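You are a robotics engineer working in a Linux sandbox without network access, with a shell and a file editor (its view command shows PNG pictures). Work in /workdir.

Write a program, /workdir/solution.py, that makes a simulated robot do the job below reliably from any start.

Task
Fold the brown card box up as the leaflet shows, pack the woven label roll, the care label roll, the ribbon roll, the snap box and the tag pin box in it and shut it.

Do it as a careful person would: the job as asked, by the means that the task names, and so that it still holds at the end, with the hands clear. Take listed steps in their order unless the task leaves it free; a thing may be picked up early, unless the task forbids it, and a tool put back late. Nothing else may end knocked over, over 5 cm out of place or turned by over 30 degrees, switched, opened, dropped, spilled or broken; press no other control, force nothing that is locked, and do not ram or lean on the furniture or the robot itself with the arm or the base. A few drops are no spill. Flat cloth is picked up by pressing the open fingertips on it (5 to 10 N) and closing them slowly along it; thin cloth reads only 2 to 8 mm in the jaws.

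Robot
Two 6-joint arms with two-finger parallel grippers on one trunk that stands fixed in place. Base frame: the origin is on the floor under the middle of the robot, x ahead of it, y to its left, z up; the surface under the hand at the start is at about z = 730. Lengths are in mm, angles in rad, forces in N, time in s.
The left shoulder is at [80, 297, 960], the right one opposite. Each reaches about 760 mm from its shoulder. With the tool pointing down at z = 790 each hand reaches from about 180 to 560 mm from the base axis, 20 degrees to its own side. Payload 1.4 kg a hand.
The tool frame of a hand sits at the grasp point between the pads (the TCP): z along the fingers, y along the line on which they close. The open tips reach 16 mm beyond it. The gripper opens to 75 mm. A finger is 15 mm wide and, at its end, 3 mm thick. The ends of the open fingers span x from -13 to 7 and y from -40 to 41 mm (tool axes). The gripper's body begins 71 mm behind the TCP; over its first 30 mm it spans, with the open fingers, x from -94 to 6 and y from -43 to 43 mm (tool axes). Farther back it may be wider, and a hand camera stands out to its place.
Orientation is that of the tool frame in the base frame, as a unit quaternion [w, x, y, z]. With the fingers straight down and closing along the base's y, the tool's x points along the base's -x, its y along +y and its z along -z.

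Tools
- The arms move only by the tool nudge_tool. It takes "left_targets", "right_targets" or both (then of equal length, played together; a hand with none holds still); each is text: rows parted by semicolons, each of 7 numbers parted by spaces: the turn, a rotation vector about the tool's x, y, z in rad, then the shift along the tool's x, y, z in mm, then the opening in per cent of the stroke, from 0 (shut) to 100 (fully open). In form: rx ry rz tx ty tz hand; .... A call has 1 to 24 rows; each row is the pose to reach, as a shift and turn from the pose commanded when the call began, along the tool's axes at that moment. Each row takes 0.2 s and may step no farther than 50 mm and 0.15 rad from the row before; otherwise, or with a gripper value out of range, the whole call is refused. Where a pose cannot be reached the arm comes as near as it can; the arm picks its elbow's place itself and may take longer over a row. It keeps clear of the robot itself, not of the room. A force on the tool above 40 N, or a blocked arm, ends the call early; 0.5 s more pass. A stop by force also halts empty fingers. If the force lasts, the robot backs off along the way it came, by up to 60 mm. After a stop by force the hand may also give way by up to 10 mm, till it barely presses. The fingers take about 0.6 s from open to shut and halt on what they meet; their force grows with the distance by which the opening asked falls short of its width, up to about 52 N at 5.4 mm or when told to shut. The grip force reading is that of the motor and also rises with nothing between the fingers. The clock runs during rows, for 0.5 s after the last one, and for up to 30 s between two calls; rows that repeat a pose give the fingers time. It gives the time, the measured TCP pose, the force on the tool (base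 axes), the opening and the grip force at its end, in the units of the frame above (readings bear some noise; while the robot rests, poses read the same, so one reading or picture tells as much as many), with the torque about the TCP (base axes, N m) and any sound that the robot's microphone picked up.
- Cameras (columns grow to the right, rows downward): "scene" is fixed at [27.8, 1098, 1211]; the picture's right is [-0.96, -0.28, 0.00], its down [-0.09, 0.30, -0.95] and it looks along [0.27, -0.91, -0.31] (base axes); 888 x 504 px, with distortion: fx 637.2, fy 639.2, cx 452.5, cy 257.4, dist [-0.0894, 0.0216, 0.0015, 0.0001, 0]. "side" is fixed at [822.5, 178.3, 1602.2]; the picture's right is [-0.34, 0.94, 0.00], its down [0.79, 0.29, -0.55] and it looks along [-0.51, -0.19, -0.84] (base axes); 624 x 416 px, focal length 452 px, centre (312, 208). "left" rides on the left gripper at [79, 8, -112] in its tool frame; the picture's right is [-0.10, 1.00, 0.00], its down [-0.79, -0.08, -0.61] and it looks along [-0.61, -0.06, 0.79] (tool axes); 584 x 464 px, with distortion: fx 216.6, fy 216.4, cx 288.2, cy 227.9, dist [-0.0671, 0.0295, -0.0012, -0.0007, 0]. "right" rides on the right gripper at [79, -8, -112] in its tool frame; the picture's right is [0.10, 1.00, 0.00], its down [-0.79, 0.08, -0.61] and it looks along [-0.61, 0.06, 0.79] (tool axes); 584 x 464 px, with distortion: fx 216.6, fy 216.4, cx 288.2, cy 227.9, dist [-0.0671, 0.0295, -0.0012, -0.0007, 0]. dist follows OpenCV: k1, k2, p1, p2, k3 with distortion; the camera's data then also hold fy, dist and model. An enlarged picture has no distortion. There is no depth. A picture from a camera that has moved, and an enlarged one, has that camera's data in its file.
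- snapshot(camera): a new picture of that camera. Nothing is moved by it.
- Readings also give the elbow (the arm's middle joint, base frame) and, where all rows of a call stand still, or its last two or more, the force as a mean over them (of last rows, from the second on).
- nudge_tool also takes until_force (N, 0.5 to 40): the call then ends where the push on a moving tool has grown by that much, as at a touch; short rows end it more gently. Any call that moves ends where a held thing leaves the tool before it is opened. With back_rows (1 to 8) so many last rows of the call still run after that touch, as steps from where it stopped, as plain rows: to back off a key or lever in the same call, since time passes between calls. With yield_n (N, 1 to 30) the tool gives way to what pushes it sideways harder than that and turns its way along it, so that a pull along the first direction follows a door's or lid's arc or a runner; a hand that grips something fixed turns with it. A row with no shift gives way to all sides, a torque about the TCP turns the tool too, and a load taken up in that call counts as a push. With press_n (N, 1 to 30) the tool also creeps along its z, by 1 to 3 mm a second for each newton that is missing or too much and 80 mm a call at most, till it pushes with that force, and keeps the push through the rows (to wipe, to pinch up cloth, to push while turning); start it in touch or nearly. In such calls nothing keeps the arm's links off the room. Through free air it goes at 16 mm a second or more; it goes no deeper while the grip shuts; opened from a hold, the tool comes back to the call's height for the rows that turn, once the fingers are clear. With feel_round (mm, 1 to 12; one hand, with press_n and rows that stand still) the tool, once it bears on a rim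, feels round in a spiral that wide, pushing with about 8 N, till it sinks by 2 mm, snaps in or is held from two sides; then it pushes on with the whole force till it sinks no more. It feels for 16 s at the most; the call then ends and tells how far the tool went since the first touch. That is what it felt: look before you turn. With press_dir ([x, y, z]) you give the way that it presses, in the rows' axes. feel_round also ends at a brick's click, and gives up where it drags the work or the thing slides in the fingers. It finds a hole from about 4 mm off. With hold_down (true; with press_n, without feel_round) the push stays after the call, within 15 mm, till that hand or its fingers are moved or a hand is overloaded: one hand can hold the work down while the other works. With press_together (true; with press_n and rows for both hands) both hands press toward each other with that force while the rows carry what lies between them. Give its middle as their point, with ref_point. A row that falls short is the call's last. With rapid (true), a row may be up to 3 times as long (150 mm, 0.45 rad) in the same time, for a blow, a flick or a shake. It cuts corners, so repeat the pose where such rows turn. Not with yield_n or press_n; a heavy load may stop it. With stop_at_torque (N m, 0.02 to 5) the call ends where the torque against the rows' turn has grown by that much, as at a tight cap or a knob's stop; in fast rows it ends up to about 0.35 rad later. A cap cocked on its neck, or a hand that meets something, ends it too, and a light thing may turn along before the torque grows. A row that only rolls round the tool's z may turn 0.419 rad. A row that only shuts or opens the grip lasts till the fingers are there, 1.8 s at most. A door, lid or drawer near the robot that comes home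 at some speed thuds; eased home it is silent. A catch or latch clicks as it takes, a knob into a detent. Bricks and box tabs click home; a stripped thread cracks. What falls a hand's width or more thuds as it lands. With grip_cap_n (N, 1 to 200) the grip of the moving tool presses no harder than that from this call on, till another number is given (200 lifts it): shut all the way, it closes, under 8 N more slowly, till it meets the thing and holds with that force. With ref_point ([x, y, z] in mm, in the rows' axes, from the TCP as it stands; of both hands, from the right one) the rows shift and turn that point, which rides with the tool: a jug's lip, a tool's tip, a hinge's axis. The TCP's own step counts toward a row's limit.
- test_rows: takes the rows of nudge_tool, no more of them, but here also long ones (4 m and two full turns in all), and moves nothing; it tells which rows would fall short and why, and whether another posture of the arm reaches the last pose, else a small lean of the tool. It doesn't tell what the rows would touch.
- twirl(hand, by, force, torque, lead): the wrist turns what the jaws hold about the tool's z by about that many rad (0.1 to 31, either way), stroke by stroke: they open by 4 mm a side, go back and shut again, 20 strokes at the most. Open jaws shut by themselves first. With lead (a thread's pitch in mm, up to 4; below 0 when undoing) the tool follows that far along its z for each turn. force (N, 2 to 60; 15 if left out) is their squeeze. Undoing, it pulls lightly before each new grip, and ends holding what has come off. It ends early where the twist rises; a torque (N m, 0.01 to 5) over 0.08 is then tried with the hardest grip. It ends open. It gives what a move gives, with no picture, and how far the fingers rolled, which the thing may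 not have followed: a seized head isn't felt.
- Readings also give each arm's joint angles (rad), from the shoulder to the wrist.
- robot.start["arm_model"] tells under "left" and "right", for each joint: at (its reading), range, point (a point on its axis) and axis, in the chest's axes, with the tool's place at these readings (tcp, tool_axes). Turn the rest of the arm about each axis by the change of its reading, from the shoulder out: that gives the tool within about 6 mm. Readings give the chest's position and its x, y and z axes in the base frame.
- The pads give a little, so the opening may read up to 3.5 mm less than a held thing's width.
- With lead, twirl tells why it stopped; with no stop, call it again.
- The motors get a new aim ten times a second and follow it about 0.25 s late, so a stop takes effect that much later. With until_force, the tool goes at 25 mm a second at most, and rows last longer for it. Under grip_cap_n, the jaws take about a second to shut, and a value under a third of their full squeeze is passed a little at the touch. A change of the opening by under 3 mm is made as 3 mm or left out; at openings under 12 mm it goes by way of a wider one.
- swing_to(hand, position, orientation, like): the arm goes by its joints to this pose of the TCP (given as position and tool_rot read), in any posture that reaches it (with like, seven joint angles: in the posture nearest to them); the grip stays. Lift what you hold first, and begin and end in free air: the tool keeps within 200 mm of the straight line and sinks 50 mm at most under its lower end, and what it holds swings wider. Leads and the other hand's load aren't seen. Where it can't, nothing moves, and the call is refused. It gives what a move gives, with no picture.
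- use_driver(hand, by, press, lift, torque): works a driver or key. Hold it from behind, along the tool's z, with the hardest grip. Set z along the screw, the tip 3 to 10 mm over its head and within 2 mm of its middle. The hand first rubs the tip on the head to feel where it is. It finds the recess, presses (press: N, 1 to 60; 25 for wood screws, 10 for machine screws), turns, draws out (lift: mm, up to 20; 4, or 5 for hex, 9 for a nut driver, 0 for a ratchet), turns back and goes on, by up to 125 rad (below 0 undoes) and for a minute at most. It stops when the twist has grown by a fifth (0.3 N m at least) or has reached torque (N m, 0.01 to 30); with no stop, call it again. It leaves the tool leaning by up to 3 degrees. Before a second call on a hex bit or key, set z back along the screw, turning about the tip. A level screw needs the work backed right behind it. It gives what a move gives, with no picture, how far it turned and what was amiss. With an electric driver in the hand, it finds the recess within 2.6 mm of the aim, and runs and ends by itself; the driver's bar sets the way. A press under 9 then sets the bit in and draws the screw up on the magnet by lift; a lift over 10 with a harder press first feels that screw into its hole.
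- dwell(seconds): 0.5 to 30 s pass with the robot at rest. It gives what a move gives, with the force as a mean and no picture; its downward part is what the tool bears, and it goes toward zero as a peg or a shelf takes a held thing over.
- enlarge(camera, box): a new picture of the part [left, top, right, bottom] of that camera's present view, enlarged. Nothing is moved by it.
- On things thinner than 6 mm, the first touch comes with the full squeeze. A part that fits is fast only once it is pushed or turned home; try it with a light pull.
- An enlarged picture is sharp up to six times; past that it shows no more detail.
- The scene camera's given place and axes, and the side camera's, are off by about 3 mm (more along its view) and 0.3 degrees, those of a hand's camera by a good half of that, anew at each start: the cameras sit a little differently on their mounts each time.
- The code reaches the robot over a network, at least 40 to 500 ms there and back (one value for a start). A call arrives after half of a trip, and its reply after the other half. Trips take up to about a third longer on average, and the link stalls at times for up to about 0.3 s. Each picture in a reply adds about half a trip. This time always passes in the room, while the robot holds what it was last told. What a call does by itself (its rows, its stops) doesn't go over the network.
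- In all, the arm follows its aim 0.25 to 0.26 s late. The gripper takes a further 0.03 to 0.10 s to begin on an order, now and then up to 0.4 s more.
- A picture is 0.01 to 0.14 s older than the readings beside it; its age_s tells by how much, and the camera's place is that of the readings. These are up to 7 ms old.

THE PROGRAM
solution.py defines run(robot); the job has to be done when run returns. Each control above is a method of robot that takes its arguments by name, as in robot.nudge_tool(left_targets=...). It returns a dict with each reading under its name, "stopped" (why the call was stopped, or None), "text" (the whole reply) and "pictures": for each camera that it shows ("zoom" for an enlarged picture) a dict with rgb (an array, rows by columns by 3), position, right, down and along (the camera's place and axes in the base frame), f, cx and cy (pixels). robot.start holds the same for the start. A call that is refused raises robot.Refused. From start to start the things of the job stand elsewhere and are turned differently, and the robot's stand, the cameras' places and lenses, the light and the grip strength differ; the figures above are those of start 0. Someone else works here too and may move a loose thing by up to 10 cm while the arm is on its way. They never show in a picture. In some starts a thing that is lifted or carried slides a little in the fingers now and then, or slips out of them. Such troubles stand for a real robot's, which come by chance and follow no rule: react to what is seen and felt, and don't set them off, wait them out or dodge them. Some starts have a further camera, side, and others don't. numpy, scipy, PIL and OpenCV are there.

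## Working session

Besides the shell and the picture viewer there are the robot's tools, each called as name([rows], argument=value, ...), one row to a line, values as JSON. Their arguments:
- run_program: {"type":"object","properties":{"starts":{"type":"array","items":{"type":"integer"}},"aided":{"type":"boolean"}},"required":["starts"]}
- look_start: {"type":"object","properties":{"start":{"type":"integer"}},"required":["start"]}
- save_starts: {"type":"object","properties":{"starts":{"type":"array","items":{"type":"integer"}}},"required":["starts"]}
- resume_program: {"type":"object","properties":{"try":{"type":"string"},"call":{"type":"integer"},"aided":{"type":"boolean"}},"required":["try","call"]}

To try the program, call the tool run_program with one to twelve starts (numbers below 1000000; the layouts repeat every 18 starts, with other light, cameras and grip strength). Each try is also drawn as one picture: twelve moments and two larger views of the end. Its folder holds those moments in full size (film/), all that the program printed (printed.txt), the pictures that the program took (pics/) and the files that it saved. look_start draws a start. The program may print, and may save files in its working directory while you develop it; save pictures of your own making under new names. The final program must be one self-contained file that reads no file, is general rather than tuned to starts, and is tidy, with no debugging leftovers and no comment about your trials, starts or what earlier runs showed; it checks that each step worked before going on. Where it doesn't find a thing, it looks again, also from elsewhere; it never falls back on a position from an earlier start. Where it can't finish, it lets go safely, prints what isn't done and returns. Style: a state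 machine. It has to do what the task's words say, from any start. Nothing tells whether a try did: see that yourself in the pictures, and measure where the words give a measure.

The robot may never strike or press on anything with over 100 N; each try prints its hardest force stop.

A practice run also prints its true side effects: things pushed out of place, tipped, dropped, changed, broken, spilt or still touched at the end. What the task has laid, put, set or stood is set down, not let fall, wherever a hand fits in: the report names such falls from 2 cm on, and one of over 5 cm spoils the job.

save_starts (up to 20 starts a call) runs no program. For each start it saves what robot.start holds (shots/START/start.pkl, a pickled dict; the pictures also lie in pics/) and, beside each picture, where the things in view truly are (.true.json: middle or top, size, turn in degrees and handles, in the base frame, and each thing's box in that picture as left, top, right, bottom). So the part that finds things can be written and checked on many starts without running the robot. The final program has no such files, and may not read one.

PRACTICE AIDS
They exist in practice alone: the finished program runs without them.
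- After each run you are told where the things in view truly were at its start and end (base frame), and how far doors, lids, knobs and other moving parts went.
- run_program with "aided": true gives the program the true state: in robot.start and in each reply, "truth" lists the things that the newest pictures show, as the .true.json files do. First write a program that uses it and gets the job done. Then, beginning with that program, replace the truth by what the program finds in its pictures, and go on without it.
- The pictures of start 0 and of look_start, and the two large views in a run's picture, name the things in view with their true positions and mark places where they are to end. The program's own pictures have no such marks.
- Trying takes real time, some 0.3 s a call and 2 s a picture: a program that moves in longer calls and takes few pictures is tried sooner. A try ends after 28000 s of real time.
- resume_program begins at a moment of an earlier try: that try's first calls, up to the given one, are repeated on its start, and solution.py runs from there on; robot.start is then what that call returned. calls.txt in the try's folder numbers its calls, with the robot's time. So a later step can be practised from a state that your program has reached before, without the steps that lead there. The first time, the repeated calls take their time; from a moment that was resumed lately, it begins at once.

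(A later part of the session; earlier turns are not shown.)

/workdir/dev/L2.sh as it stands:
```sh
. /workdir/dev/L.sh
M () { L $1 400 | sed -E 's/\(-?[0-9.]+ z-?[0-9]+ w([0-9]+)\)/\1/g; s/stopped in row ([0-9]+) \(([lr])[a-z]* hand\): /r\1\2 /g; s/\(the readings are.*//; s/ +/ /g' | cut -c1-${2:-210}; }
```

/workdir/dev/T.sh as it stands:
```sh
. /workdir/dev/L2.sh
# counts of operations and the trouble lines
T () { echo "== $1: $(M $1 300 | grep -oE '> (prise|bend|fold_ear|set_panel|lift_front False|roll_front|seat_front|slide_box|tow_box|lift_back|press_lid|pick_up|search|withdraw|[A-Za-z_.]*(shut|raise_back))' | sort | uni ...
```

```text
truly, at the start (base frame, mm): brown card box middle [428.0, -28.0, 731.0], turned -174.0 degrees; woven label roll middle [641.0, 102.0, 739.0], turned -88.0 degrees; brown card box inside top [428.0, -30.0, 733.0], turned -174.0 degrees; care label roll middle [599.0, -294.0, 740.0], turned 52.0 degrees; ribbon roll middle [630.0, -89.0, 738.0], turned 119.0 degrees; snap box middle [524.0, 220.0, 740.0], turned 90.0 degrees; tag pin box middle [632.0, -18.0, 740.0], turned 92.0 degrees; brown card box right back ear middle [319.0, -129.0, 731.0], turned to 0.0 degrees (shut 90.0, open 0.0); brown card box right side middle [309.0, -41.0, 731.0], turned to 0.0 degrees (shut 90.0, open 0.0); brown card box right lid wing middle [338.0, -215.0, 731.0], turned to 0.0 degrees (shut 90.0, open 0.0); brown card box right front ear middle [300.0, 50.0, 731.0], turned to -0.0 degrees (shut 90.0, open 0.0); brown card box back wall middle [437.0, -117.0, 731.0], turned to -0.0 degrees (shut 90.0, open 0.0); brown card box inner wall middle [413.0, 111.0, 731.0], turned to 0.0 degrees (shut 90.0, open 0.0); brown card box wall top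 middle [415.0, 86.0, 731.0], turned to -0.0 degrees (shut 90.0, open 0.0); brown card box front wall middle [418.0, 60.0, 731.0], turned to -0.0 degrees (shut 90.0, open 0.0); brown card box lid middle [446.0, -201.0, 731.0], turned to -0.0 degrees (shut 90.0, open 0.0)
truly, at the end (base frame, mm): brown card box middle [384.0, 23.0, 731.0], turned -177.0 degrees; woven label roll middle [382.0, -2.0, 742.0], turned -129.0 degrees; brown card box inside top [384.0, 21.0, 733.0], turned -177.0 degrees; care label roll middle [440.0, 1.0, 743.0], turned 27.0 degrees; ribbon roll middle [327.0, -6.0, 741.0], turned 66.0 degrees; snap box middle [341.0, 52.0, 743.0], turned 3.0 degrees; tag pin box middle [419.0, 49.0, 743.0], turned -178.0 degrees; small square tray middle [370.0, 360.0, 741.0], turned -90.0 degrees; spare label bundle middle [335.0, 472.0, 742.0], turned -84.0 degrees; thread reel middle [415.0, 470.0, 757.0], turned 90.0 degrees; brown card box wall top middle [380.0, 87.0, 777.0], turned to 88.9 degrees (shut 90.0, open 0.0); brown card box right front ear middle [313.0, 83.0, 754.0], turned to 89.6 degrees (shut 90.0, open 0.0); brown card box front wall middle [380.0, 90.0, 754.0], turned to 89.3 degrees (shut 90.0, open 0.0); brown card box inner wall middle [380.0, 83.0, 755.0], turned to 90.2 degrees (shut 90.0, open 0.0); brown card box lid flap middle [381.0, 78.0, 752.0], turned to 84.1 degrees (shut 90.0, open 0.0); brown card box right back ear middle [317.0, -44.0, 754.0], turned to 89.5 degrees (shut 90.0, open 0.0)
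truly, parts that move: brown card box right back ear turns from 90 (shut) to 0 (open) degrees: 0 at the start, -78.9 to 166 on the way, 89.5 at the end; brown card box right side turns from 90 (shut) to 0 (open) degrees: 0 at the start, 0 to 161.4 on the way, 90.5 at the end; brown card box right lid wing turns from 90 (shut) to 0 (open) degrees: 0 at the start, 0 to 172 on the way, 90 at the end; brown card box right front ear turns from 90 (shut) to 0 (open) degrees: -0 at the start, -78.8 to 170.9 on the way, 89.6 at the end; brown card box back wall turns from 90 (shut) to 0 (open) degrees: -0 at the start, -1.4 to 90.6 on the way, 87.4 at the end; brown card box inner wall turns from 90 (shut) to 0 (open) degrees: 0 at the start, -0.2 to 101.1 on the way, 90.2 at the end; brown card box wall top turns from 90 (shut) to 0 (open) degrees: -0 at the start, -0.2 to 98.8 on the way, 88.9 at the end; brown card box front wall turns from 90 (shut) to 0 (open) degrees: -0 at the start, -0.2 to 91.4 on the way, 89.3 at the end

start 152: the program ran to its end; ended at 1440 s after 755 calls; force stops 0; side effects: none; picture: runs/159_start152/film.png
truly, at the start (base frame, mm): brown card box middle [393.0, 201.0, 731.0], turned 152.0 degrees; woven label roll middle [548.0, -100.0, 739.0], turned -9.0 degrees; brown card box inside top [392.0, 200.0, 733.0], turned 152.0 degrees; care label roll middle [549.0, 34.0, 740.0], turned 64.0 degrees; ribbon roll middle [640.0, 119.0, 738.0], turned -74.0 degrees; snap box middle [622.0, 363.0, 740.0], turned -149.0 degrees; tag pin box middle [557.0, 140.0, 740.0], turned 65.0 degrees; brown card box right side middle [287.0, 256.0, 731.0], turned to 0.0 degrees (shut 90.0, open 0.0); brown card box lid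 flap middle [276.0, -23.0, 731.0], turned to 0.0 degrees (shut 90.0, open 0.0); brown card box right back ear middle [246.0, 178.0, 731.0], turned to 0.0 degrees (shut 90.0, open 0.0); brown card box back wall middle [351.0, 122.0, 731.0], turned to -0.0 degrees (shut 90.0, open 0.0); brown card box right front ear middle [329.0, 338.0, 731.0], turned to -0.0 degrees (shut 90.0, open 0.0); brown card box front wall middle [434.0, 280.0, 731.0], turned to -0.0 degrees (shut 90.0, open 0.0); brown card box lid middle [313.0, 48.0, 731.0], turned to -0.0 degrees (shut 90.0, open 0.0); brown card box wall top middle [446.0, 303.0, 731.0], turned to -0.0 degrees (shut 90.0, open 0.0); brown card box right lid wing middle [215.0, 95.0, 731.0], turned to 0.0 degrees (shut 90.0, open 0.0)
truly, at the end (base frame, mm): brown card box middle [377.0, 26.0, 731.0], turned -177.0 degrees; brown card box inside top [377.0, 24.0, 733.0], turned -177.0 degrees; care label roll middle [376.0, -4.0, 743.0], turned 52.0 degrees; ribbon roll middle [441.0, 8.0, 741.0], turned -71.0 degrees; snap box middle [335.0, 53.0, 743.0], turned 4.0 degrees; tag pin box middle [412.0, 57.0, 743.0], turned 1.0 degrees; small square tray middle [320.0, 510.0, 741.0], turned -90.0 degrees; brown card box wall top middle [374.0, 90.0, 777.0], turned to 86.7 degrees (shut 90.0, open 0.0); brown card box right front ear middle [306.0, 86.0, 754.0], turned to 89.6 degrees (shut 90.0, open 0.0); brown card box front wall middle [373.0, 93.0, 754.0], turned to 89.4 degrees (shut 90.0, open 0.0); brown card box inner wall middle [374.0, 86.0, 755.0], turned to 92.3 degrees (shut 90.0, open 0.0); brown card box lid flap middle [374.0, 81.0, 752.0], turned to 84.3 degrees (shut 90.0, open 0.0); brown card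 box left front ear middle [441.0, 93.0, 754.0], turned to 89.6 degrees (shut 90.0, open 0.0); brown card box right back ear middle [309.0, -41.0, 754.0], turned to 89.7 degrees (shut 90.0, open 0.0); thread reel middle [365.0, 620.0, 757.0], turned 90.0 degrees; brown card box back wall middle [381.0, -41.0, 754.0], turned to 87.4 degrees (shut 90.0, open 0.0)
truly, parts that move: brown card box right side turns from 90 (shut) to 0 (open) degrees: 0 at the start, 0 to 148.2 on the way, 89.1 at the end; brown card box lid flap turns from 90 (shut) to 0 (open) degrees: 0 at the start, 0 to 117.3 on the way, 84.3 at the end; brown card box right back ear turns from 90 (shut) to 0 (open) degrees: 0 at the start, -25.2 to 170.9 on the way, 89.7 at the end; brown card box back wall turns from 90 (shut) to 0 (open) degrees: -0 at the start, -1.5 to 90.6 on the way, 87.4 at the end; brown card box right front ear turns from 90 (shut) to 0 (open) degrees: -0 at the start, -25 to 167.3 on the way, 89.6 at the end; brown card box front wall turns from 90 (shut) to 0 (open) degrees: -0 at the start, -0.1 to 92.3 on the way, 89.4 at the end; brown card box lid turns from 90 (shut) to 0 (open) degrees: -0 at the start, -2.6 to 95.3 on the way, 95.3 at the end; brown card box wall top turns from 90 (shut) to 0 (open) degrees: -0 at the start, -0.6 to 98.6 on the way, 86.7 at the end

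start 153: the program ran to its end; ended at 1448 s after 803 calls; force stops 0; side effects: none; picture: runs/159_start153/film.png
truly, at the start (base frame, mm): brown card box middle [417.0, 161.0, 731.0], turned 155.0 degrees; woven label roll middle [667.0, -96.0, 739.0], turned -137.0 degrees; brown card box inside top [416.0, 160.0, 733.0], turned 155.0 degrees; care label roll middle [659.0, 0.0, 740.0], turned 82.0 degrees; ribbon roll middle [518.0, -154.0, 738.0], turned 57.0 degrees; snap box middle [638.0, 89.0, 740.0], turned 14.0 degrees; tag pin box middle [667.0, 268.0, 740.0], turned 68.0 degrees; brown card box lid flap middle [309.0, -67.0, 731.0], turned to 0.0 degrees (shut 90.0, open 0.0); brown card box right front ear middle [348.0, 295.0, 731.0], turned to -0.0 degrees (shut 90.0, open 0.0); brown card box right side middle [309.0, 212.0, 731.0], turned to 0.0 degrees (shut 90.0, open 0.0); brown card box front wall middle [455.0, 242.0, 731.0], turned to -0.0 degrees (shut 90.0, open 0.0); brown card box wall top middle [466.0, 266.0, 731.0], turned to -0.0 degrees (shut 90.0, open 0.0); brown card box lid middle [343.0, 5.0, 731.0], turned to -0.0 degrees (shut 90.0, open 0.0); brown card box inner wall middle [477.0, 289.0, 731.0], turned to 0.0 degrees (shut 90.0, open 0.0); brown card box left lid wing middle [440.0, -44.0, 731.0], turned to 0.0 degrees (shut 90.0, open 0.0); brown card box right lid wing middle [244.0, 49.0, 731.0], turned to 0.0 degrees (shut 90.0, open 0.0)
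truly, at the end (base frame, mm): brown card box middle [380.0, 25.0, 731.0], turned -176.0 degrees; woven label roll middle [384.0, 0.0, 742.0], turned -118.0 degrees; brown card box inside top [380.0, 24.0, 733.0], turned -176.0 degrees; care label roll middle [326.0, -3.0, 743.0], turned -34.0 degrees; ribbon roll middle [436.0, 1.0, 741.0], turned 92.0 degrees; snap box middle [341.0, 49.0, 743.0], turned 5.0 degrees; tag pin box middle [413.0, 54.0, 743.0], turned 8.0 degrees; small square tray middle [370.0, 510.0, 741.0], turned -90.0 degrees; brown card box wall top middle [375.0, 89.0, 777.0], turned to 86.5 degrees (shut 90.0, open 0.0); brown card box right front ear middle [307.0, 84.0, 754.0], turned to 89.6 degrees (shut 90.0, open 0.0); brown card box front wall middle [375.0, 92.0, 754.0], turned to 89.4 degrees (shut 90.0, open 0.0); brown card box inner wall middle [376.0, 85.0, 755.0], turned to 92.6 degrees (shut 90.0, open 0.0); brown card box lid flap middle [376.0, 81.0, 752.0], turned to 84.0 degrees (shut 90.0, open 0.0); brown card box left front ear middle [443.0, 94.0, 754.0], turned to 89.6 degrees (shut 90.0, open 0.0); brown card box right back ear middle [313.0, -43.0, 754.0], turned to 89.5 degrees (shut 90.0, open 0.0); spare label bundle middle [335.0, 622.0, 742.0], turned -84.0 degrees
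truly, parts that move: brown card box lid flap turns from 90 (shut) to 0 (open) degrees: 0 at the start, 0 to 117.8 on the way, 84 at the end; brown card box right front ear turns from 90 (shut) to 0 (open) degrees: -0 at the start, -78.8 to 167 on the way, 89.6 at the end; brown card box right side turns from 90 (shut) to 0 (open) degrees: 0 at the start, 0 to 161.4 on the way, 89.7 at the end; brown card box front wall turns from 90 (shut) to 0 (open) degrees: -0 at the start, -0.2 to 90.7 on the way, 89.4 at the end; brown card box wall top turns from 90 (shut) to 0 (open) degrees: -0 at the start, -0.2 to 98.8 on the way, 86.5 at the end; brown card box lid turns from 90 (shut) to 0 (open) degrees: -0 at the start, -3.5 to 95.5 on the way, 95.5 at the end; brown card box inner wall turns from 90 (shut) to 0 (open) degrees: 0 at the start, -0.5 to 111.1 on the way, 92.6 at the end; brown card box left lid wing turns from 90 (shut) to 0 (open) degrees: 0 at the start, 0 to 172 on the way, 95.8 at the end
```

```bash
cd /workdir; . dev/T.sh; for r in runs/159_start*; do echo "== $r"; grep -E "^(survey|clear|sides|ears|front|cover|back|pack|shut|check):|Not done|folded, packed|STOP" $r/printed.txt | cut -c1-110 | sort | uniq -c; done; M runs/159_start152 200 | grep -A4 "woven label roll" | tail -14
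```

```text
== runs/159_start137
      1 > roll_front R s25 (0,0,-1,0) L s9 ([375 31 747 z 0.2 -0.5],7.3) gap24 LOOK@320 0.963 (0.963) [2.  7.4 1.5] ST
      2 pack: the tag pin box has moved
      1 pack: the tag pin box is not where it was
== runs/159_start144
      1 cover: a pose was out of reach
== runs/159_start145
      1 > roll_front L s25 (0,0,1,0) R s14 ([375 -31 747 z 0.2 0.5],7.3) gap34 STOP@372 stopped in row 3 (left hand): 
      1 clear: the ribbon roll has moved
== runs/159_start146
      1 > roll_front L s25 (0,0,1,0) R s17 ([378 -29 747 z 0.2 0.5],7.3) gap35 LOOK@355 0.592 (0.576,0.591,0.592) [2.8
      1 sides: a pose was out of reach
== runs/159_start147
      1 > roll_front L s25 (0,0,1,0) R s15 ([378 -35 746 z 0.0 0.6],9.3) gap25 STOP@329 stopped in row 2 (left hand): 
      1 > roll_front L s7 (0,0,1,0) R s17 ([374 -32 747 z 0.2 0.5],7.3) gap23 STOP@301 stopped in row 2 (left hand): t
== runs/159_start148
      1 > roll_front L s25 (0,0,1,0) R s13 ([375 -34 747 z 0.2 0.4],7.99) gap24 LOOK@307 0.937 (0.937) [ 2.4 -8.6 -1.1
== runs/159_start149
      1 > roll_front L s25 (0,0,1,0) R s12 ([378 -35 746 z 0.0 0.6],9.9) gap30 LOOK@365 0.876 (0.876) [-6.6 -5.2 -0.9]
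== runs/159_start150
      1 > roll_front L s25 (0,0,1,0) R s17 ([375 -33 747 z 0.2 0.5],7.3) gap34 LOOK@354 0.99 (0.99) [ 9.3 -2.5 -0.3] S
      1 pack: the woven label roll has moved
== runs/159_start151
      1 > roll_front L s25 (-15,0,1,0) R s17 ([376 -31 747 z 0.2 0.5],7.3) gap35 STOP@264 stopped in row 2 (left hand)
== runs/159_start152
      1 > roll_front L s25 (0,0,1,0) R s16 ([376 -28 747 z 0.2 0.5],7.3) gap26 STOP@402 stopped in row 3 (left hand): 
      1 sides: a pose was out of reach
== runs/159_start153
      1 > roll_front L s25 (0,0,1,0) R s21 ([375 -31 747 z 0.2 0.5],7.3) gap35 LOOK@292 0.906 (0.906) [9.6 5.2 0.6] ST
      1 > roll_front L s25 (0,0,1,0) R s21 ([376 -33 747 z 0.2 0.5],7.3) gap35 LOOK@321 0.923 (0.923) [8.5 3.1 0.3] ST
      1 > set_down [668 -92 730 z 0.0 0.0] None way n15 zmax177 s19 to [382 2 733 z 0.0 0.0] STOP@535 stopped in row 4
      1 pack: stopped: stopped in row 4 (right hand): the held thing left the tool; the commanded pose is now the meas
      3 pack: the box does not look as expected
      2 pack: the tag pin box has moved
      1 pack: the woven label roll has moved
      1 pack: the woven label roll was missed
== runs/159_start156
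      1 > roll_front L s25 (-15,0,1,0) R s15 ([376 -35 746 z 0.0 0.6],14.2) gap23 STOP@408 stopped in row 2 (left hand
[69]hold woven label roll spot (right,24,0.262) s14
> pick_up (woven label roll,right,24,0.262)
> set_down way n10 zmax35 s25 to [525 -293 730]
[85]> slide_box L s25 ((0,-140),left,0,0.25,9) R s25 ((0,200),right,0.25,0,9) gap59 390,43,179 
> prise right side R s16 (0,0,1,0) 75 75 64 64 63 74 64 64 62 = True
[111]> bend right side 170 R s25 (25,-0.15,1,0.12) L s20 gap30 LOOK@114 0.993 (0.993) SHORT@118 5
--
[590]hold woven label roll slot (right,0,0.785) s14
> pick_up (woven label roll,right,0,0.785)
> set_down None way n25 zmax130 s21 to [323 -0 733] wlr [56 24] 380,26,183 
[613]hold care label roll slot (right,24,0.785) s14
> pick_up (care label roll,right,24,0.785)
> set_down None way n18 zmax130 s24 to [381 -0 733] clr [0 26] 379,26,183 clr [2 29]
```

View /workdir/runs/159_start152/film.png

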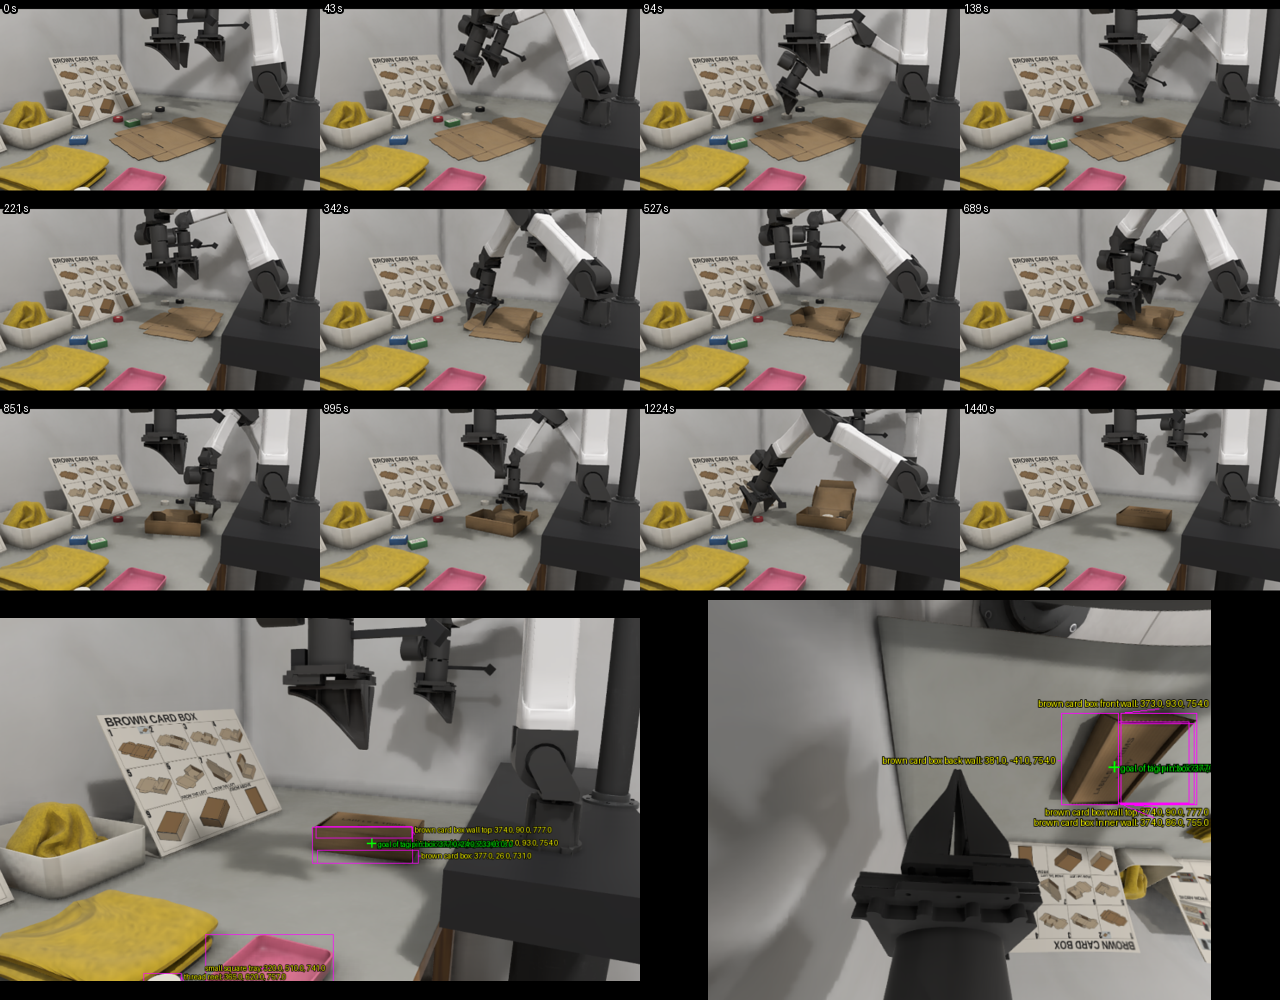

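```bash
cd /workdir && . dev/T.sh; M runs/159_start153 210 | sed -n '/^\[5[0-9][0-9]\]hold woven/,$p' | head -70; M runs/159_start152 250 | tail -4
```

```text
[525]hold woven label roll slot (right,47,0.262) s14
> pick_up (woven label roll,right,47,0.262)
> set_down None way n15 zmax177 s19 to [382 2 733] STOP@535 r4r the held 
pack: stopped: r4r the held thing left the tool; the commanded pose is now the measured one
> withdraw
[539]> search ITEM@543 wlr 1.32 [9 6] 0 = ()
hold woven label roll slot (right,47,0.524) s14
> pick_up (woven label roll,right,47,0.524)
pack: the woven label roll was missed
> withdraw 381,28,184 
[562]hold woven label roll slot (right,47,0.524) s14
> pick_up (woven label roll,right,47,0.524)
pack: the woven label roll has moved
> withdraw 380,28,184 
[571]hold woven label roll slot (right,47,0.262) s5
> pick_up (woven label roll,right,47,0.262)
> set_down None way n22 zmax177 s8 to [382 2 733] LOOK@585 0.932 (0.932) [6.6 4.9 1 ] wlr [0 26] 383,30,184 
[594]hold care label roll slot (left,47,5.76) s-1
hold care label roll spot (left,47,5.76) s8
> pick_up (care label roll,left,47,5.76)
> set_down way n9 zmax59 s19 to [582 163 730]
[610]hold care label roll slot (left,31,0) s8
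> pick_up (care label roll,left,31,0) MISS@615 clr MISS@615 clr
> set_down None way n15 zmax61 s25 to [329 2 733] LOOK@624 0.53 (0.524,0.126,0.53) [6.3 2.7 0.6] LOOK@624 0.46 (0.46,0.025,0.46) [6.3 2.7 0.6]
pack: the box does not look as expected
> withdraw
[625]> set_down None way n2 zmax61 s25 to [329 2 733] LOOK@629 0.489 (0.489,0.121,0.489) [6.3 2.7 0.6] LOOK@629 0.44 (0.44,0,0.44) [6.3 2.7 0.6]
pack: the box does not look as expected
> withdraw
[630]> set_down None way n2 zmax61 s25 to [329 2 733] LOOK@634 0.512 (0.512,0.116,0.512) [6.3 2.7 0.6] LOOK@634 0.44 (0.44,0.0375,0.44) [6.3 2.7 0.6]
pack: the box does not look as expected
> withdraw
[635]> set_down way n12 zmax61 s25 to [546 67 730]
hold care label roll slot (left,31,5.76) s8
> pick_up (care label roll,left,31,5.76)
> set_down None way n12 zmax61 s12 to [329 2 733] LOOK@655 0.567 (0.567,0.165,0.561) [6 1.7 -0 ] clr [56 24] 385,31,184 
[664]hold ribbon roll slot (right,31,5.24) s13
> pick_up (ribbon roll,right,31,5.24) ITEM@667 rr 2.11 [9 5] 0
> set_down None way n21 zmax130 s25 to [442 11 733] LOOK@678 0.856 (0.856) [6.9 4.8 0.8] rr [-56 24] 384,30,184 
[687]hold snap box slot (left,37,0) s-7
hold snap box spot (left,37,0) s1
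> pick_up (snap box,left,37,0)
> set_down way n6 zmax34 s12 to [558 127 730]
[703]hold snap box slot (left,24,4.71) s9
> pick_up (snap box,left,24,4.71)
> set_down None way n12 zmax62 s20 to [344 55 733] LOOK@716 0.946 (0.946) [6.6 2.1 0.5] sb [38 -27] 385,31,184 rr [-55 27]
[725]hold tag pin box slot (left,37,4.71) s-2
hold tag pin box spot (left,37,4.71) s14
> pick_up (tag pin box,left,37,4.71) ITEM@730 tpb 1.48 [3 10] -0.5
pack: the tag pin box has moved
> withdraw 385,30,183 
[736]hold tag pin box slot (left,31,4.71) s7
> pick_up (tag pin box,left,31,4.71)
pack: the tag pin box has moved
> withdraw 384,30,183 
[745]hold tag pin box slot (left,31,4.71) s7
> pick_up (tag pin box,left,31,4.71)
> set_down None way n13 zmax61 s25 to [421 59 733] LOOK@758 0.958 (0.958) [7.2 2 0.4] tpb [-38 -27] 385,31,184 [767] 384,30,184 [7.2 4.2 1 ] back=41 lid=1/0 rw=90/90 lw=96/96 flap=58/59
> lid True R s25 (0,0,-1,0) L s16 (0,0,-1,0) gap69 LOOK@775 0.929 (0.929) LOOK@784 0.92 (0.92) [8.5 4.6 0.7] [792] 386,28,185 back=86/87 lid=95/96 flap=95/84 384,29,185 rs=95 ls=87 flap=95/84
DONE 803 1448.1
> pick_up (tag pin box,left,8,4.71)
> set_down None way n16 zmax62 s25 to [416 56 733] tpb [-38 -27] 380,26,183 tpb [-37 -30] [719] 379,27,184 back=42 lid=2/1 rw=91/90 lw=98/97 flap=59/60
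> lid True R s25 (0,0,-1,0) L s18 (0,0,-1,0) gap62 [744] 381,25,184 rbe=95/90 back=86/87 lid=95/95 flap=93/84 380,26,183 rs=91 ls=90 rbe=95/90 flap=93/84
DONE 755 1440.3
```

```bash
cd /workdir && grep -c "pack: the box does not look as expected" runs/1[3-5][0-9]_start*/printed.txt | grep -v ":0" ; ls -d runs/1[3-5][0-9]_start* | wc -l; grep -ho "LOOK@[0-9]* 0\.[0-6][0-9]*" runs/15[7-9]_start*/printed.txt | awk '{print $2}' | sort | tr '\n' ' '; echo; grep -h "LOOK@[0-9]* 0\.[0-6]" runs/15[7-9]_start*/printed.txt | cut -c1-60 | awk '{print $2}' | sort | uniq -c; ls runs/159_start153/pics | sed -n '1,400p' | grep -E "^0?6(2|5)" | head
```

```text
runs/152_start120/printed.txt:3
runs/159_start153/printed.txt:3
107
0.44 0.44 0.46 0.489 0.512 0.53 0.554 0.567 0.592 0.601 0.621 0.641 0.648 0.657 0.664 0.667 0.669 0.673 0.685 0.685 0.687 0.69 0.69 0.694 0.695 0.696 0.696 0.697 
      6 fold_ear
      2 lift_front
      1 roll_front
     16 set_down
621_right.json
621_right.png
626_left.json
626_left.png
627_right.json
627_right.png
650_left.json
650_left.png
651_right.json
651_right.png
```

```bash
cd /workdir && ls runs/159_start153/pics | tr '\n' ' ' | cut -c1-1500; echo; grep -n "^62[0-9]\|^63[0-5]" runs/159_start153/calls.txt | cut -c1-100; grep "LOOK@[0-9]* 0\.[0-6]" runs/15[7-9]_start*/printed.txt | grep set_down | sed -E 's/.*runs\/([0-9]+_start[0-9]+).*to \[([0-9 -]+) z[^L]*(LOOK@[0-9]+ [0-9.]+).*/\1 \2 \3/'
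```

```text
000_left.json 000_left.png 000_right.json 000_right.png 000_scene.json 000_scene.png 000_side.json 000_side.png 001_scene.json 001_scene.png 002_left.json 002_left.png 003_right.json 003_right.png 006_left.json 006_left.png 008_right.json 008_right.png 011_left.json 011_left.png 015_left.json 015_left.png 019_left.json 019_left.png 023_right.json 023_right.png 026_right.json 026_right.png 030_right.json 030_right.png 034_left.json 034_left.png 035_right.json 035_right.png 038_left.json 038_left.png 039_right.json 039_right.png 043_left.json 043_left.png 044_right.json 044_right.png 048_right.json 048_right.png 050_right.json 050_right.png 068_left.json 068_left.png 069_right.json 069_right.png 077_left.json 077_left.png 078_right.json 078_right.png 082_right.json 082_right.png 101_left.json 101_left.png 117_left.json 117_left.png 118_right.json 118_right.png 122_left.json 122_left.png 123_right.json 123_right.png 130_left.json 130_left.png 131_right.json 131_right.png 134_left.json 134_left.png 152_left.json 152_left.png 167_left.json 167_left.png 168_right.json 168_right.png 172_right.json 172_right.png 185_left.json 185_left.png 186_right.json 186_right.png 190_right.json 190_right.png 203_left.json 203_left.png 204_right.json 204_right.png 208_right.json 208_right.png 221_left.json 221_left.png 222_right.json 222_right.png 225_left.json 225_left.png 239_left.json 239_left.png 240_right.json 240_right.png 243_left.json 243_left.png 244_right.json 244_right.png 250_left.json

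620:620 1128.2 s nudge_tool
621:621 1131.7 s nudge_tool
622:622 1135.2 s nudge_tool
623:623 1136.1 s nudge_tool
624:624 1136.3 s snapshot
625:625 1138.4 s nudge_tool
626:626 1139.4 s nudge_tool
627:627 1140.3 s nudge_tool
628:628 1141.3 s nudge_tool
629:629 1141.4 s snapshot
630:630 1143.4 s nudge_tool
631:631 1144.4 s nudge_tool
632:632 1145.3 s nudge_tool
633:633 1146.2 s nudge_tool
634:634 1146.4 s snapshot
635:635 1148.4 s nudge_tool
157_start125 327 0 733 LOOK@544 0.621
157_start128 328 -3 733 LOOK@603 0.554
157_start131 344 48 733 LOOK@659 0.685
158_start141 414 55 733 LOOK@743 0.696
158_start155 325 -14 733 LOOK@612 0.641
158_start155 417 -69 733 LOOK@705 0.669
158_start156 436 10 733 LOOK@662 0.694
158_start157 339 50 733 LOOK@698 0.687
158_start159 416 54 733 LOOK@728 0.673
159_start149 342 50 733 LOOK@646 0.696
159_start149 417 55 733 LOOK@669 0.69
159_start153 329 2 733 LOOK@624 0.53
159_start153 329 2 733 LOOK@629 0.489
159_start153 329 2 733 LOOK@634 0.512
159_start153 329 2 733 LOOK@655 0.567
159_start156 414 60 733 LOOK@747 0.685
```

```bash
cd /workdir && grep -n "mask\|hidden\|def \|^class " src/2_pictures.py | cut -c1-200; grep -n "def snapshot" -A8 src/4_rig.py | cut -c1-220
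```

```text
2:def sample(image,pixels,outside=0):
6:def ramp(values,low,high): return np.clip((values-low)/(high-low),0,1)
7:def camera_frame(shot):
10:class Picture:
12:    def __init__(self,camera,shot):
27:    def grey_point(red,yellow,value):
35:    def project(self,points):
40:    def sees(self,points,pixels):
43:    def plan_view(self,camera,corner,shape,step,z):
49:    def fill(self,mask,corners,value=1):
58:        cv2.fillPoly(mask,[np.int32((pixels*8).round())],value,shift=3)
59:    def box_mask(self,view,frames,sides=(-HALF_CARD,HALF_CARD)):
60:        mask=np.zeros(self.shape,np.uint8)
61:        for name,z in product(NAMES,sides): self.fill(mask,apply(view@frames[name],outline_of(name,z)))
62:        return np.float32(mask)
63:    def rims(self,view,frames):
65:        def seen_at(points): return apply(view,fold_points(frames,RIM_PANEL,points))
69:        def outward(offset): return np.where(((self.project(seen_at(RIM_POINT+offset))-pixels)*normals).sum(1)<0,-1,1)
73:    def silhouette(self,view,angles,ignored=()):
77:        seen&=(sample(self.box_mask(view,frames),beyond).max(1)<0.3)&~np.isin(RIM_PANEL,ignored)
80:    def evidence(self):
84:    def agreement(self,view,frames,panels):
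86:        card,across,down=self.evidence;area=cv2.sumElems(card*self.box_mask(view,frames,sides=(0,)))[0]
93:        visible=self.sees(seen,pixels)&~is_hidden(frames,inverse(view)[:3,3],points)&(sample(self.free,pixels)>0.9)
95:    def card_edges(self,pixels,normals,reach):
96:        """Search along the normals for the end of the card: offsets, which were found, which are unhidden."""
106:class Belief:
108:    def __init__(self,start):
119:    def forget(self): self.mean=np.zeros(len(self.prior));self.cov=np.diag(self.prior**2)
120:    def copy(self): return self.mean.copy(),self.cov.copy()
121:    def restore(self,copy): self.mean,self.cov=(array.copy() for array in copy)
122:    def expect(self,block,value,spread):
124:    def loosen(self,block,spread):
126:    def part(self,block,x=None): return (self.mean if x is None else x)[self.index[block]]
127:    def angle(self,name): return self.part(name)[0]
128:    def angles(self,x=None): return dict(zip(CREASES,self.part('creases',x)))
129:    def box(self,x=None): return box_frame(self.part('box',x))
130:    def crease(self,name,changes=()):
135:    def standing(self,changes=(),skip=()):
140:    def stand(self,x=None):
142:    def joint_error(self,hand,q,x=None):
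145:    def true_pose(self,hand,q,x=None,slack=0):
147:    def motor_angles(self,hand,T):
150:    def picture(self,camera,shot):
156:    def camera(self,picture,x=None):
161:    def view(self,picture,x=None):
165:    def linearise(self,picture,x,panels,points,normals):
180:    def fit(self,pictures,reaches=(20,13,8,5,4,3),least=0.55,start=None,ignored=()):
184:            matches=[];unhidden=0
188:                offsets,found,free=picture.card_edges(pixels,normals,reach);unhidden+=free.sum()
198:        share=matched/max(unhidden,50)
202:    def align(self,picture):
210:    def scan(self,pictures,creases):
214:        def score(angles):
220:        def improved(angles,values_of):
224:        def anywhere(name,angle): return[angle,*range(-45 if name in EARS else 0,126,5)]
225:        def nearby(name,angle): return range(max(angle-4,-60 if name in EARS else 0),angle+5)
232:    def locate(self,pictures,turn=np.pi):
44:    def snapshot(self,camera):
45-        return self.belief.picture(camera,self.call('snapshot',camera=camera)['pictures'][camera])
46-    def joints(self,hand):
47-        fine=solve_arm(hand,read_pose(self.reply,hand));coarse=np.delete(self.reply[hand+'_joint angles'],2)
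48-        return fine if fine is not None and np.abs(fine-coarse).max()<0.004 else coarse
49-    def opening(self,hand): return self.reply[hand+'_gripper_width']
50-    def pose(self,hand): return self.belief.true_pose(hand,self.joints(hand))
51-    def aim(self,hand): return self.belief.true_pose(hand,self.wanted[hand].q)
52-    def reached(self,hand,step):
```

```bash
cd /workdir && sed -n '10,105p;150,201p' src/2_pictures.py; grep -n "def item_outline" -A6 src/3_finding.py
```

```text
class Picture:
    """One picture with its lens, its reported camera pose and maps of its colours."""
    def __init__(self,camera,shot):
        self.camera=camera;self.reported=camera_frame(shot);self.joints=None
        self.focal=np.array([shot['f'],shot.get('fy',shot['f'])]);self.centre=np.array([shot['cx'],shot['cy']])
        self.distortion=shot.get('dist',[0]*5)
        rgb=cv2.GaussianBlur(np.float32(shot['rgb']),(0,0),0.7)+2
        value=rgb.mean(2);self.shape=value.shape;self.light=np.log(value)
        red=np.log(rgb[...,0]/rgb[...,1]);yellow=np.log(rgb[...,1]/rgb[...,2])
        grey=self.grey_point(red,yellow,value);self.red=red-grey[0];self.yellow=yellow-grey[1]
        brown=(self.red*0.165+self.yellow*0.255)/0.0923;off_brown=(self.red*0.255-self.yellow*0.165)/0.304
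        self.card=np.float32(ramp(brown,0,1)*np.exp(-(off_brown/0.11)**4)*ramp(brown,2.4,1.9))
        is_card=self.card>0.8;usual=np.median(value[is_card] if is_card.sum()>200 else value)
        dark=np.uint8((value<0.62*usual)&(self.card<0.5))
        dark=cv2.morphologyEx(dark,cv2.MORPH_OPEN,np.ones((5,5),np.uint8))
        self.free=np.float32(1-cv2.dilate(dark,np.ones((7,7),np.uint8)))
    @staticmethod
    def grey_point(red,yellow,value):
        """The colour cast: the nearly grey colour that is commonest, counted together with its card brown."""
        lit=(value>45)&(value<245)
        counts,reds,yellows=np.histogram2d(red[lit][::3],yellow[lit][::3],bins=100,range=[[-0.3,0.7]]*2)
        broad=cv2.blur(counts,(17,17));pairs=broad[:60,:60]+0.9*broad[17:77,26:86]
        score=cv2.GaussianBlur(counts,(0,0),1.5)[:60,:60]*(pairs>0.9*pairs.max())
        i,j=np.unravel_index(score.argmax(),score.shape)
        return float(reds[i]+0.005),float(yellows[j]+0.005)
    def project(self,points):
        depth=np.maximum(points[...,2],1e-3);x=points[...,0]/depth;y=points[...,1]/depth
        k1,k2,p1,p2,k3=self.distortion;r2=np.minimum(x*x+y*y,9);gain=1+r2*(k1+r2*(k2+r2*k3))
        u=x*gain+2*p1*x*y+p2*(r2+2*x*x);v=y*gain+p1*(r2+2*y*y)+2*p2*x*y
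        return np.stack([u,v],-1)*self.focal+self.centre
    def sees(self,points,pixels):
        ahead=(points[...,2]>20)&(np.hypot(points[...,0],points[...,1])<2.3*points[...,2])
        return ahead&(pixels>3).all(-1)&(pixels<np.array(self.shape[::-1])-4).all(-1)
    def plan_view(self,camera,corner,shape,step,z):
        """Where a level grid falls in the picture (rows along y, columns along x), and what is in view."""
        x,y=np.meshgrid(corner[0]+step*np.arange(shape[1]),corner[1]+step*np.arange(shape[0]))
        points=apply(inverse(camera),np.stack([x,y,np.full(x.shape,z)],-1));pixels=self.project(points)
        seen=self.sees(points,pixels);pixels[~seen]=-9
        return pixels,seen
    def fill(self,mask,corners,value=1):
        """Paint a polygon that is given in the camera's frame."""
        kept=[]
        for a,b in zip(corners,np.roll(corners,-1,0)):
            if a[2]>=15: kept.append(a)
            if (a[2]>=15)!=(b[2]>=15): kept.append(a+(b-a)*(15-a[2])/(b[2]-a[2]))
        if len(kept)<3: return
        edge=np.linspace(kept,np.roll(kept,-1,0),10,endpoint=False,axis=1).reshape(-1,3)
        pixels=np.clip(self.project(edge),-4000,4000)
        cv2.fillPoly(mask,[np.int32((pixels*8).round())],value,shift=3)
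    def box_mask(self,view,frames,sides=(-HALF_CARD,HALF_CARD)):
        mask=np.zeros(self.shape,np.uint8)
        for name,z in product(NAMES,sides): self.fill(mask,apply(view@frames[name],outline_of(name,z)))
        return np.float32(mask)
    def rims(self,view,frames):
        """The rims of all panels as seen: point on the blank, pixel, outward normal, weight, in view."""
        def seen_at(points): return apply(view,fold_points(frames,RIM_PANEL,points))
        middle=seen_at(RIM_POINT);pixels=self.project(middle)
        along=self.project(seen_at(RIM_POINT+RIM_ALONG))-pixels;scale=np.linalg.norm(along,axis=1)+1e-9
        normals=np.c_[along[:,1],-along[:,0]]/scale[:,None]
        def outward(offset): return np.where(((self.project(seen_at(RIM_POINT+offset))-pixels)*normals).sum(1)<0,-1,1)
        normals*=outward(RIM_NORMAL)[:,None]
        points=RIM_POINT+np.outer(outward(HALF_CARD*UP),HALF_CARD*UP);pixels=self.project(seen_at(points))
        return points,pixels,normals,np.clip(scale*1.25,0.2,1),self.sees(middle,pixels)
    def silhouette(self,view,angles,ignored=()):
        """Those rim points that stand out against the background."""
        frames=panel_frames(angles);points,pixels,normals,weights,seen=self.rims(view,frames)
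        beyond=pixels[:,None]+normals[:,None]*np.array([[2.5],[4],[6]])
        seen&=(sample(self.box_mask(view,frames),beyond).max(1)<0.3)&~np.isin(RIM_PANEL,ignored)
        return RIM_PANEL[seen],points[seen],pixels[seen],normals[seen],weights[seen]
    @cached_property
    def evidence(self):
        """For each pixel: how much it speaks for card, and the slope of its brightness along x and y."""
        slopes=[cv2.Sobel(self.light,-1,*order,scale=1/8)*self.free for order in((1,0),(0,1))]
        return np.float32((2*self.card-1)*self.free),*slopes
    def agreement(self,view,frames,panels):
        """How well the box's outline fits the card, and the rims of some panels lie on edges."""
        card,across,down=self.evidence;area=cv2.sumElems(card*self.box_mask(view,frames,sides=(0,)))[0]
        chosen=np.isin(RIM_PANEL,panels);index=RIM_PANEL[chosen];points=fold_points(frames,index,RIM_POINT[chosen])
        seen=apply(view,points);pixels=self.project(seen)
        along=self.project(apply(view,fold_points(frames,index,(RIM_POINT+RIM_ALONG)[chosen])))-pixels
        scale=np.linalg.norm(along,axis=1)+1e-9;normals=np.c_[along[:,1],-along[:,0]]/scale[:,None]
        beside=pixels[:,None]+normals[:,None]*np.array([[-1.2],[0],[1.2]])
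        slope=np.abs(sample(across,beside)*normals[:,:1]+sample(down,beside)*normals[:,1:]).mean(1)
        visible=self.sees(seen,pixels)&~is_hidden(frames,inverse(view)[:3,3],points)&(sample(self.free,pixels)>0.9)
        return area/40+((np.tanh(slope/0.09)-0.3)*np.minimum(scale,1))[visible].sum()
    def card_edges(self,pixels,normals,reach):
        """Search along the normals for the end of the card: offsets, which were found, which are unhidden."""
        n=8;offsets=np.arange(-reach-n/2,reach+n/2+0.01,0.5);lines=pixels[:,None]+normals[:,None]*offsets[:,None]
        half=np.linspace(0.4,1,n);kernel=np.float32([[*half,0,*-half[::-1]]])/np.float32(half.sum())
        free=cv2.erode(sample(self.free,lines),np.ones((1,2*n+1),np.uint8))[:,n:-n]>0.9
        drop=cv2.filter2D(sample(self.card,lines),-1,kernel)[:,n:-n]*free;offsets=offsets[n:-n]
        best=(drop*(1-0.3*(offsets/reach)**2)).argmax(1);inner=np.clip(best,1,len(offsets)-2);rows=np.arange(len(best))
        before,peak,after=(drop[rows,inner+i] for i in(-1,0,1))
        shift=np.clip(0.5*(before-after)/np.minimum(before-2*peak+after,-1e-6),-1,1)
        return offsets[inner]+0.5*shift,(peak>0.4)&(best==inner),free[:,len(offsets)//2]
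"§ The estimate of the box and of the robot's own errors"
    def picture(self,camera,shot):
        picture=Picture(camera,shot)
        if camera in HANDS:
            picture.joints=solve_arm(camera,picture.reported@inverse(self.mount[camera]))
            self.expect('slack '+camera,0,self.part('slack '+camera,self.prior))
        return picture
    def camera(self,picture,x=None):
        name=picture.camera
        if picture.joints is None: return picture.reported@twist_frame(self.part('scene',x))
        hand=self.true_pose(name,picture.joints,x,self.part('slack '+name,x))
        return hand@self.mount[name]@twist_frame(self.part('mount '+name,x))
    def view(self,picture,x=None):
        """The box's frame as the picture's camera sees it."""
        roll,pitch,lift=self.part('lift',x)
        return inverse(self.camera(picture,x))@self.box(x)@twist_frame([roll,pitch,0,0,0,lift])
    def linearise(self,picture,x,panels,points,normals):
        """The pixels of some rim points, and how they move along their normals with the state."""
        view=self.view(picture,x);frames=panel_frames(self.angles(x))
        folded=fold_points(frames,panels,points);seen=apply(view,folded);pixels=picture.project(seen)
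        slope=np.stack([((picture.project(seen+0.05*e)-pixels)*normals).sum(1)/0.05 for e in np.eye(3)],1)
        twist_slope=np.c_[np.cross(seen,slope),slope];J=np.zeros((len(panels),len(x)));name=picture.camera
        blocks=['scene'] if picture.joints is None else ['stand','offset '+name,'mount '+name,'slack '+name]
        for i in np.concatenate([self.index[block] for block in blocks+['box','lift']]):
            nudged=x.copy();nudged[i]+=1e-5;D=self.view(picture,nudged)@inverse(view)
            J[:,i]=twist_slope@np.r_[D[2,1],D[0,2],D[1,0],D[:3,3]]/1e-5
        for crease in CREASES:
            moved=np.isin(panels,CARRIED[crease]);T=frames[crease];panel=PANELS[crease]
            swing=np.cross(T[:3,:3]@[*panel.axis,0],folded[moved]-apply(T,[*panel.pivot,0]))
            J[moved,self.index[crease][0]]=np.radians((swing*(slope[moved]@view[:3,:3])).sum(1))
        return pixels,J
    def fit(self,pictures,reaches=(20,13,8,5,4,3),least=0.55,start=None,ignored=()):
        """Fit the box's outline. The result is kept if that share of it matches; the share is returned."""
        x=self.mean if start is None else start;prior=np.linalg.inv(self.cov)
        for reach in reaches:
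            matches=[];unhidden=0
            for picture in pictures:
                panels,points,pixels,normals,weights=picture.silhouette(self.view(picture,x),self.angles(x),ignored)
                if len(panels)<6: continue
                offsets,found,free=picture.card_edges(pixels,normals,reach);unhidden+=free.sum()
                targets=pixels+normals*offsets[:,None]
                if found.sum()>3: matches.append((picture,*(a[found] for a in(panels,points,normals,targets,weights))))
            for width in(max(0.8,reach/2.5),max(0.8,reach/4.5)):
                information=prior.copy();gradient=prior@(x-self.mean);matched=0
                for picture,panels,points,normals,targets,weights in matches:
                    pixels,J=self.linearise(picture,x,panels,points,normals);miss=((pixels-targets)*normals).sum(1)
                    trust=weights/(1+(miss/width)**2)**2/(4*width**2)
                    information+=J.T@(J*trust[:,None]);gradient+=J.T@(trust*miss);matched+=(np.abs(miss)<1.5).sum()
                x=x-np.linalg.solve(information,gradient)
        share=matched/max(unhidden,50)
        if share>=least:
            cov=np.linalg.inv(information);self.mean,self.cov=x,(cov+cov.T)/2
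        return share
```

```bash
cd /workdir && ls runs/159_start153/pics/*.png | xargs -n1 basename | awk -F_ '$1>=560' | tr '\n' ' '; echo; grep snapshot runs/159_start153/calls.txt | awk '$1>=560{printf "%s ",$1}'; echo; ls runs/159_start153/*.pkl | xargs -n1 basename | tail -22 | tr '\n' ' '; grep -n "def item_outline" -A6 src/*.py | cut -c1-200; cat dev/off.py; cat runs/159_start153/pics/626_left.json
```

```text
565_left.png 566_right.png 569_left.png 570_right.png 578_left.png 579_right.png 583_right.png 585_right.png 597_left.png 598_right.png 601_left.png 602_right.png 605_right.png 607_right.png 617_left.png 618_right.png 621_right.png 626_left.png 627_right.png 630_right.png 632_right.png 641_right.png 650_left.png 651_right.png 654_left.png 656_left.png 670_left.png 672_left.png 682_left.png 687_left.png 692_left.png 703_left.png 705_left.png 713_left.png 722_left.png 723_right.png 726_right.png 728_right.png 737_right.png 745_left.png 746_right.png 749_left.png 751_left.png 766_left.png 768_left.png 776_left.png 784_left.png 785_right.png 788_left.png 790_left.png 795_left.png 796_right.png 800_left.png 805_left.png 806_right.png 809_left.png 811_left.png 819_left.png 827_left.png 828_right.png 831_left.png 832_right.png 835_left.png 836_right.png 846_left.png 859_left.png 860_right.png 863_left.png 864_right.png 
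561 562 565 570 571 574 576 585 593 594 597 599 613 615 624 629 634 645 647 655 663 664 667 669 678 686 687 690 692 706 708 716 724 725 728 730 735 736 739 744 745 748 750 758 766 767 770 771 774 775 784 797 798 801 802 
s0431.pkl s0456.pkl s0471.pkl s0487.pkl s0512.pkl s0525.pkl s0539.pkl s0562.pkl s0571.pkl s0594.pkl s0610.pkl s0625.pkl s0630.pkl s0635.pkl s0664.pkl s0687.pkl s0703.pkl s0725.pkl s0736.pkl s0745.pkl s0767.pkl s0792.pkl src/1_base.py:205:def item_outline(name,grow=0.0):
src/1_base.py-206-    """The item's outline about its middle, at the height of its underside."""
src/1_base.py-207-    item=ITEMS[name];half=np.array(item.size)/2+grow
src/1_base.py-208-    if item.is_round: corners=np.c_[cos_sin(np.arange(0,360,15))]
src/1_base.py-209-    else: corners=np.array([(1,1),(-1,1),(-1,-1),(1,-1)])
src/1_base.py-210-    return np.c_[corners*half,np.zeros(len(corners))]
"""offline helpers: state(file) -> Job with that state; plan-only by raising at approach"""
from mload import *
class Halt(BaseException): pass
def state(f):
    d=pickle.load(open(f,'rb'));j=Job(R);c=j.cell;b=c.belief
    for k in 'commanded heading adrift near_edge far_bound right_bound left_bound items packed variety reply'.split(): setattr(c,k,d[k])
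    c.wanted={h:Row(*w) for h,w in d['wanted'].items()};b.mean,b.cov,b.mount=d['mean'],d['cov'],d['mount'];c.variety=0
    return j,c,b
{"position": [336.2, 158.7, 1042.6], "right": [0.1011, 0.9945, -0.0266], "down": [0.8108, -0.0669, 0.5815], "along": [0.5765, -0.0803, -0.8131], "f": 216.6, "cx": 288.2, "cy": 227.9, "fy": 216.4, "dist": [-0.0671, 0.0295, -0.0012, -0.0007, 0], "model": "radial", "age_s": 0.025}
```

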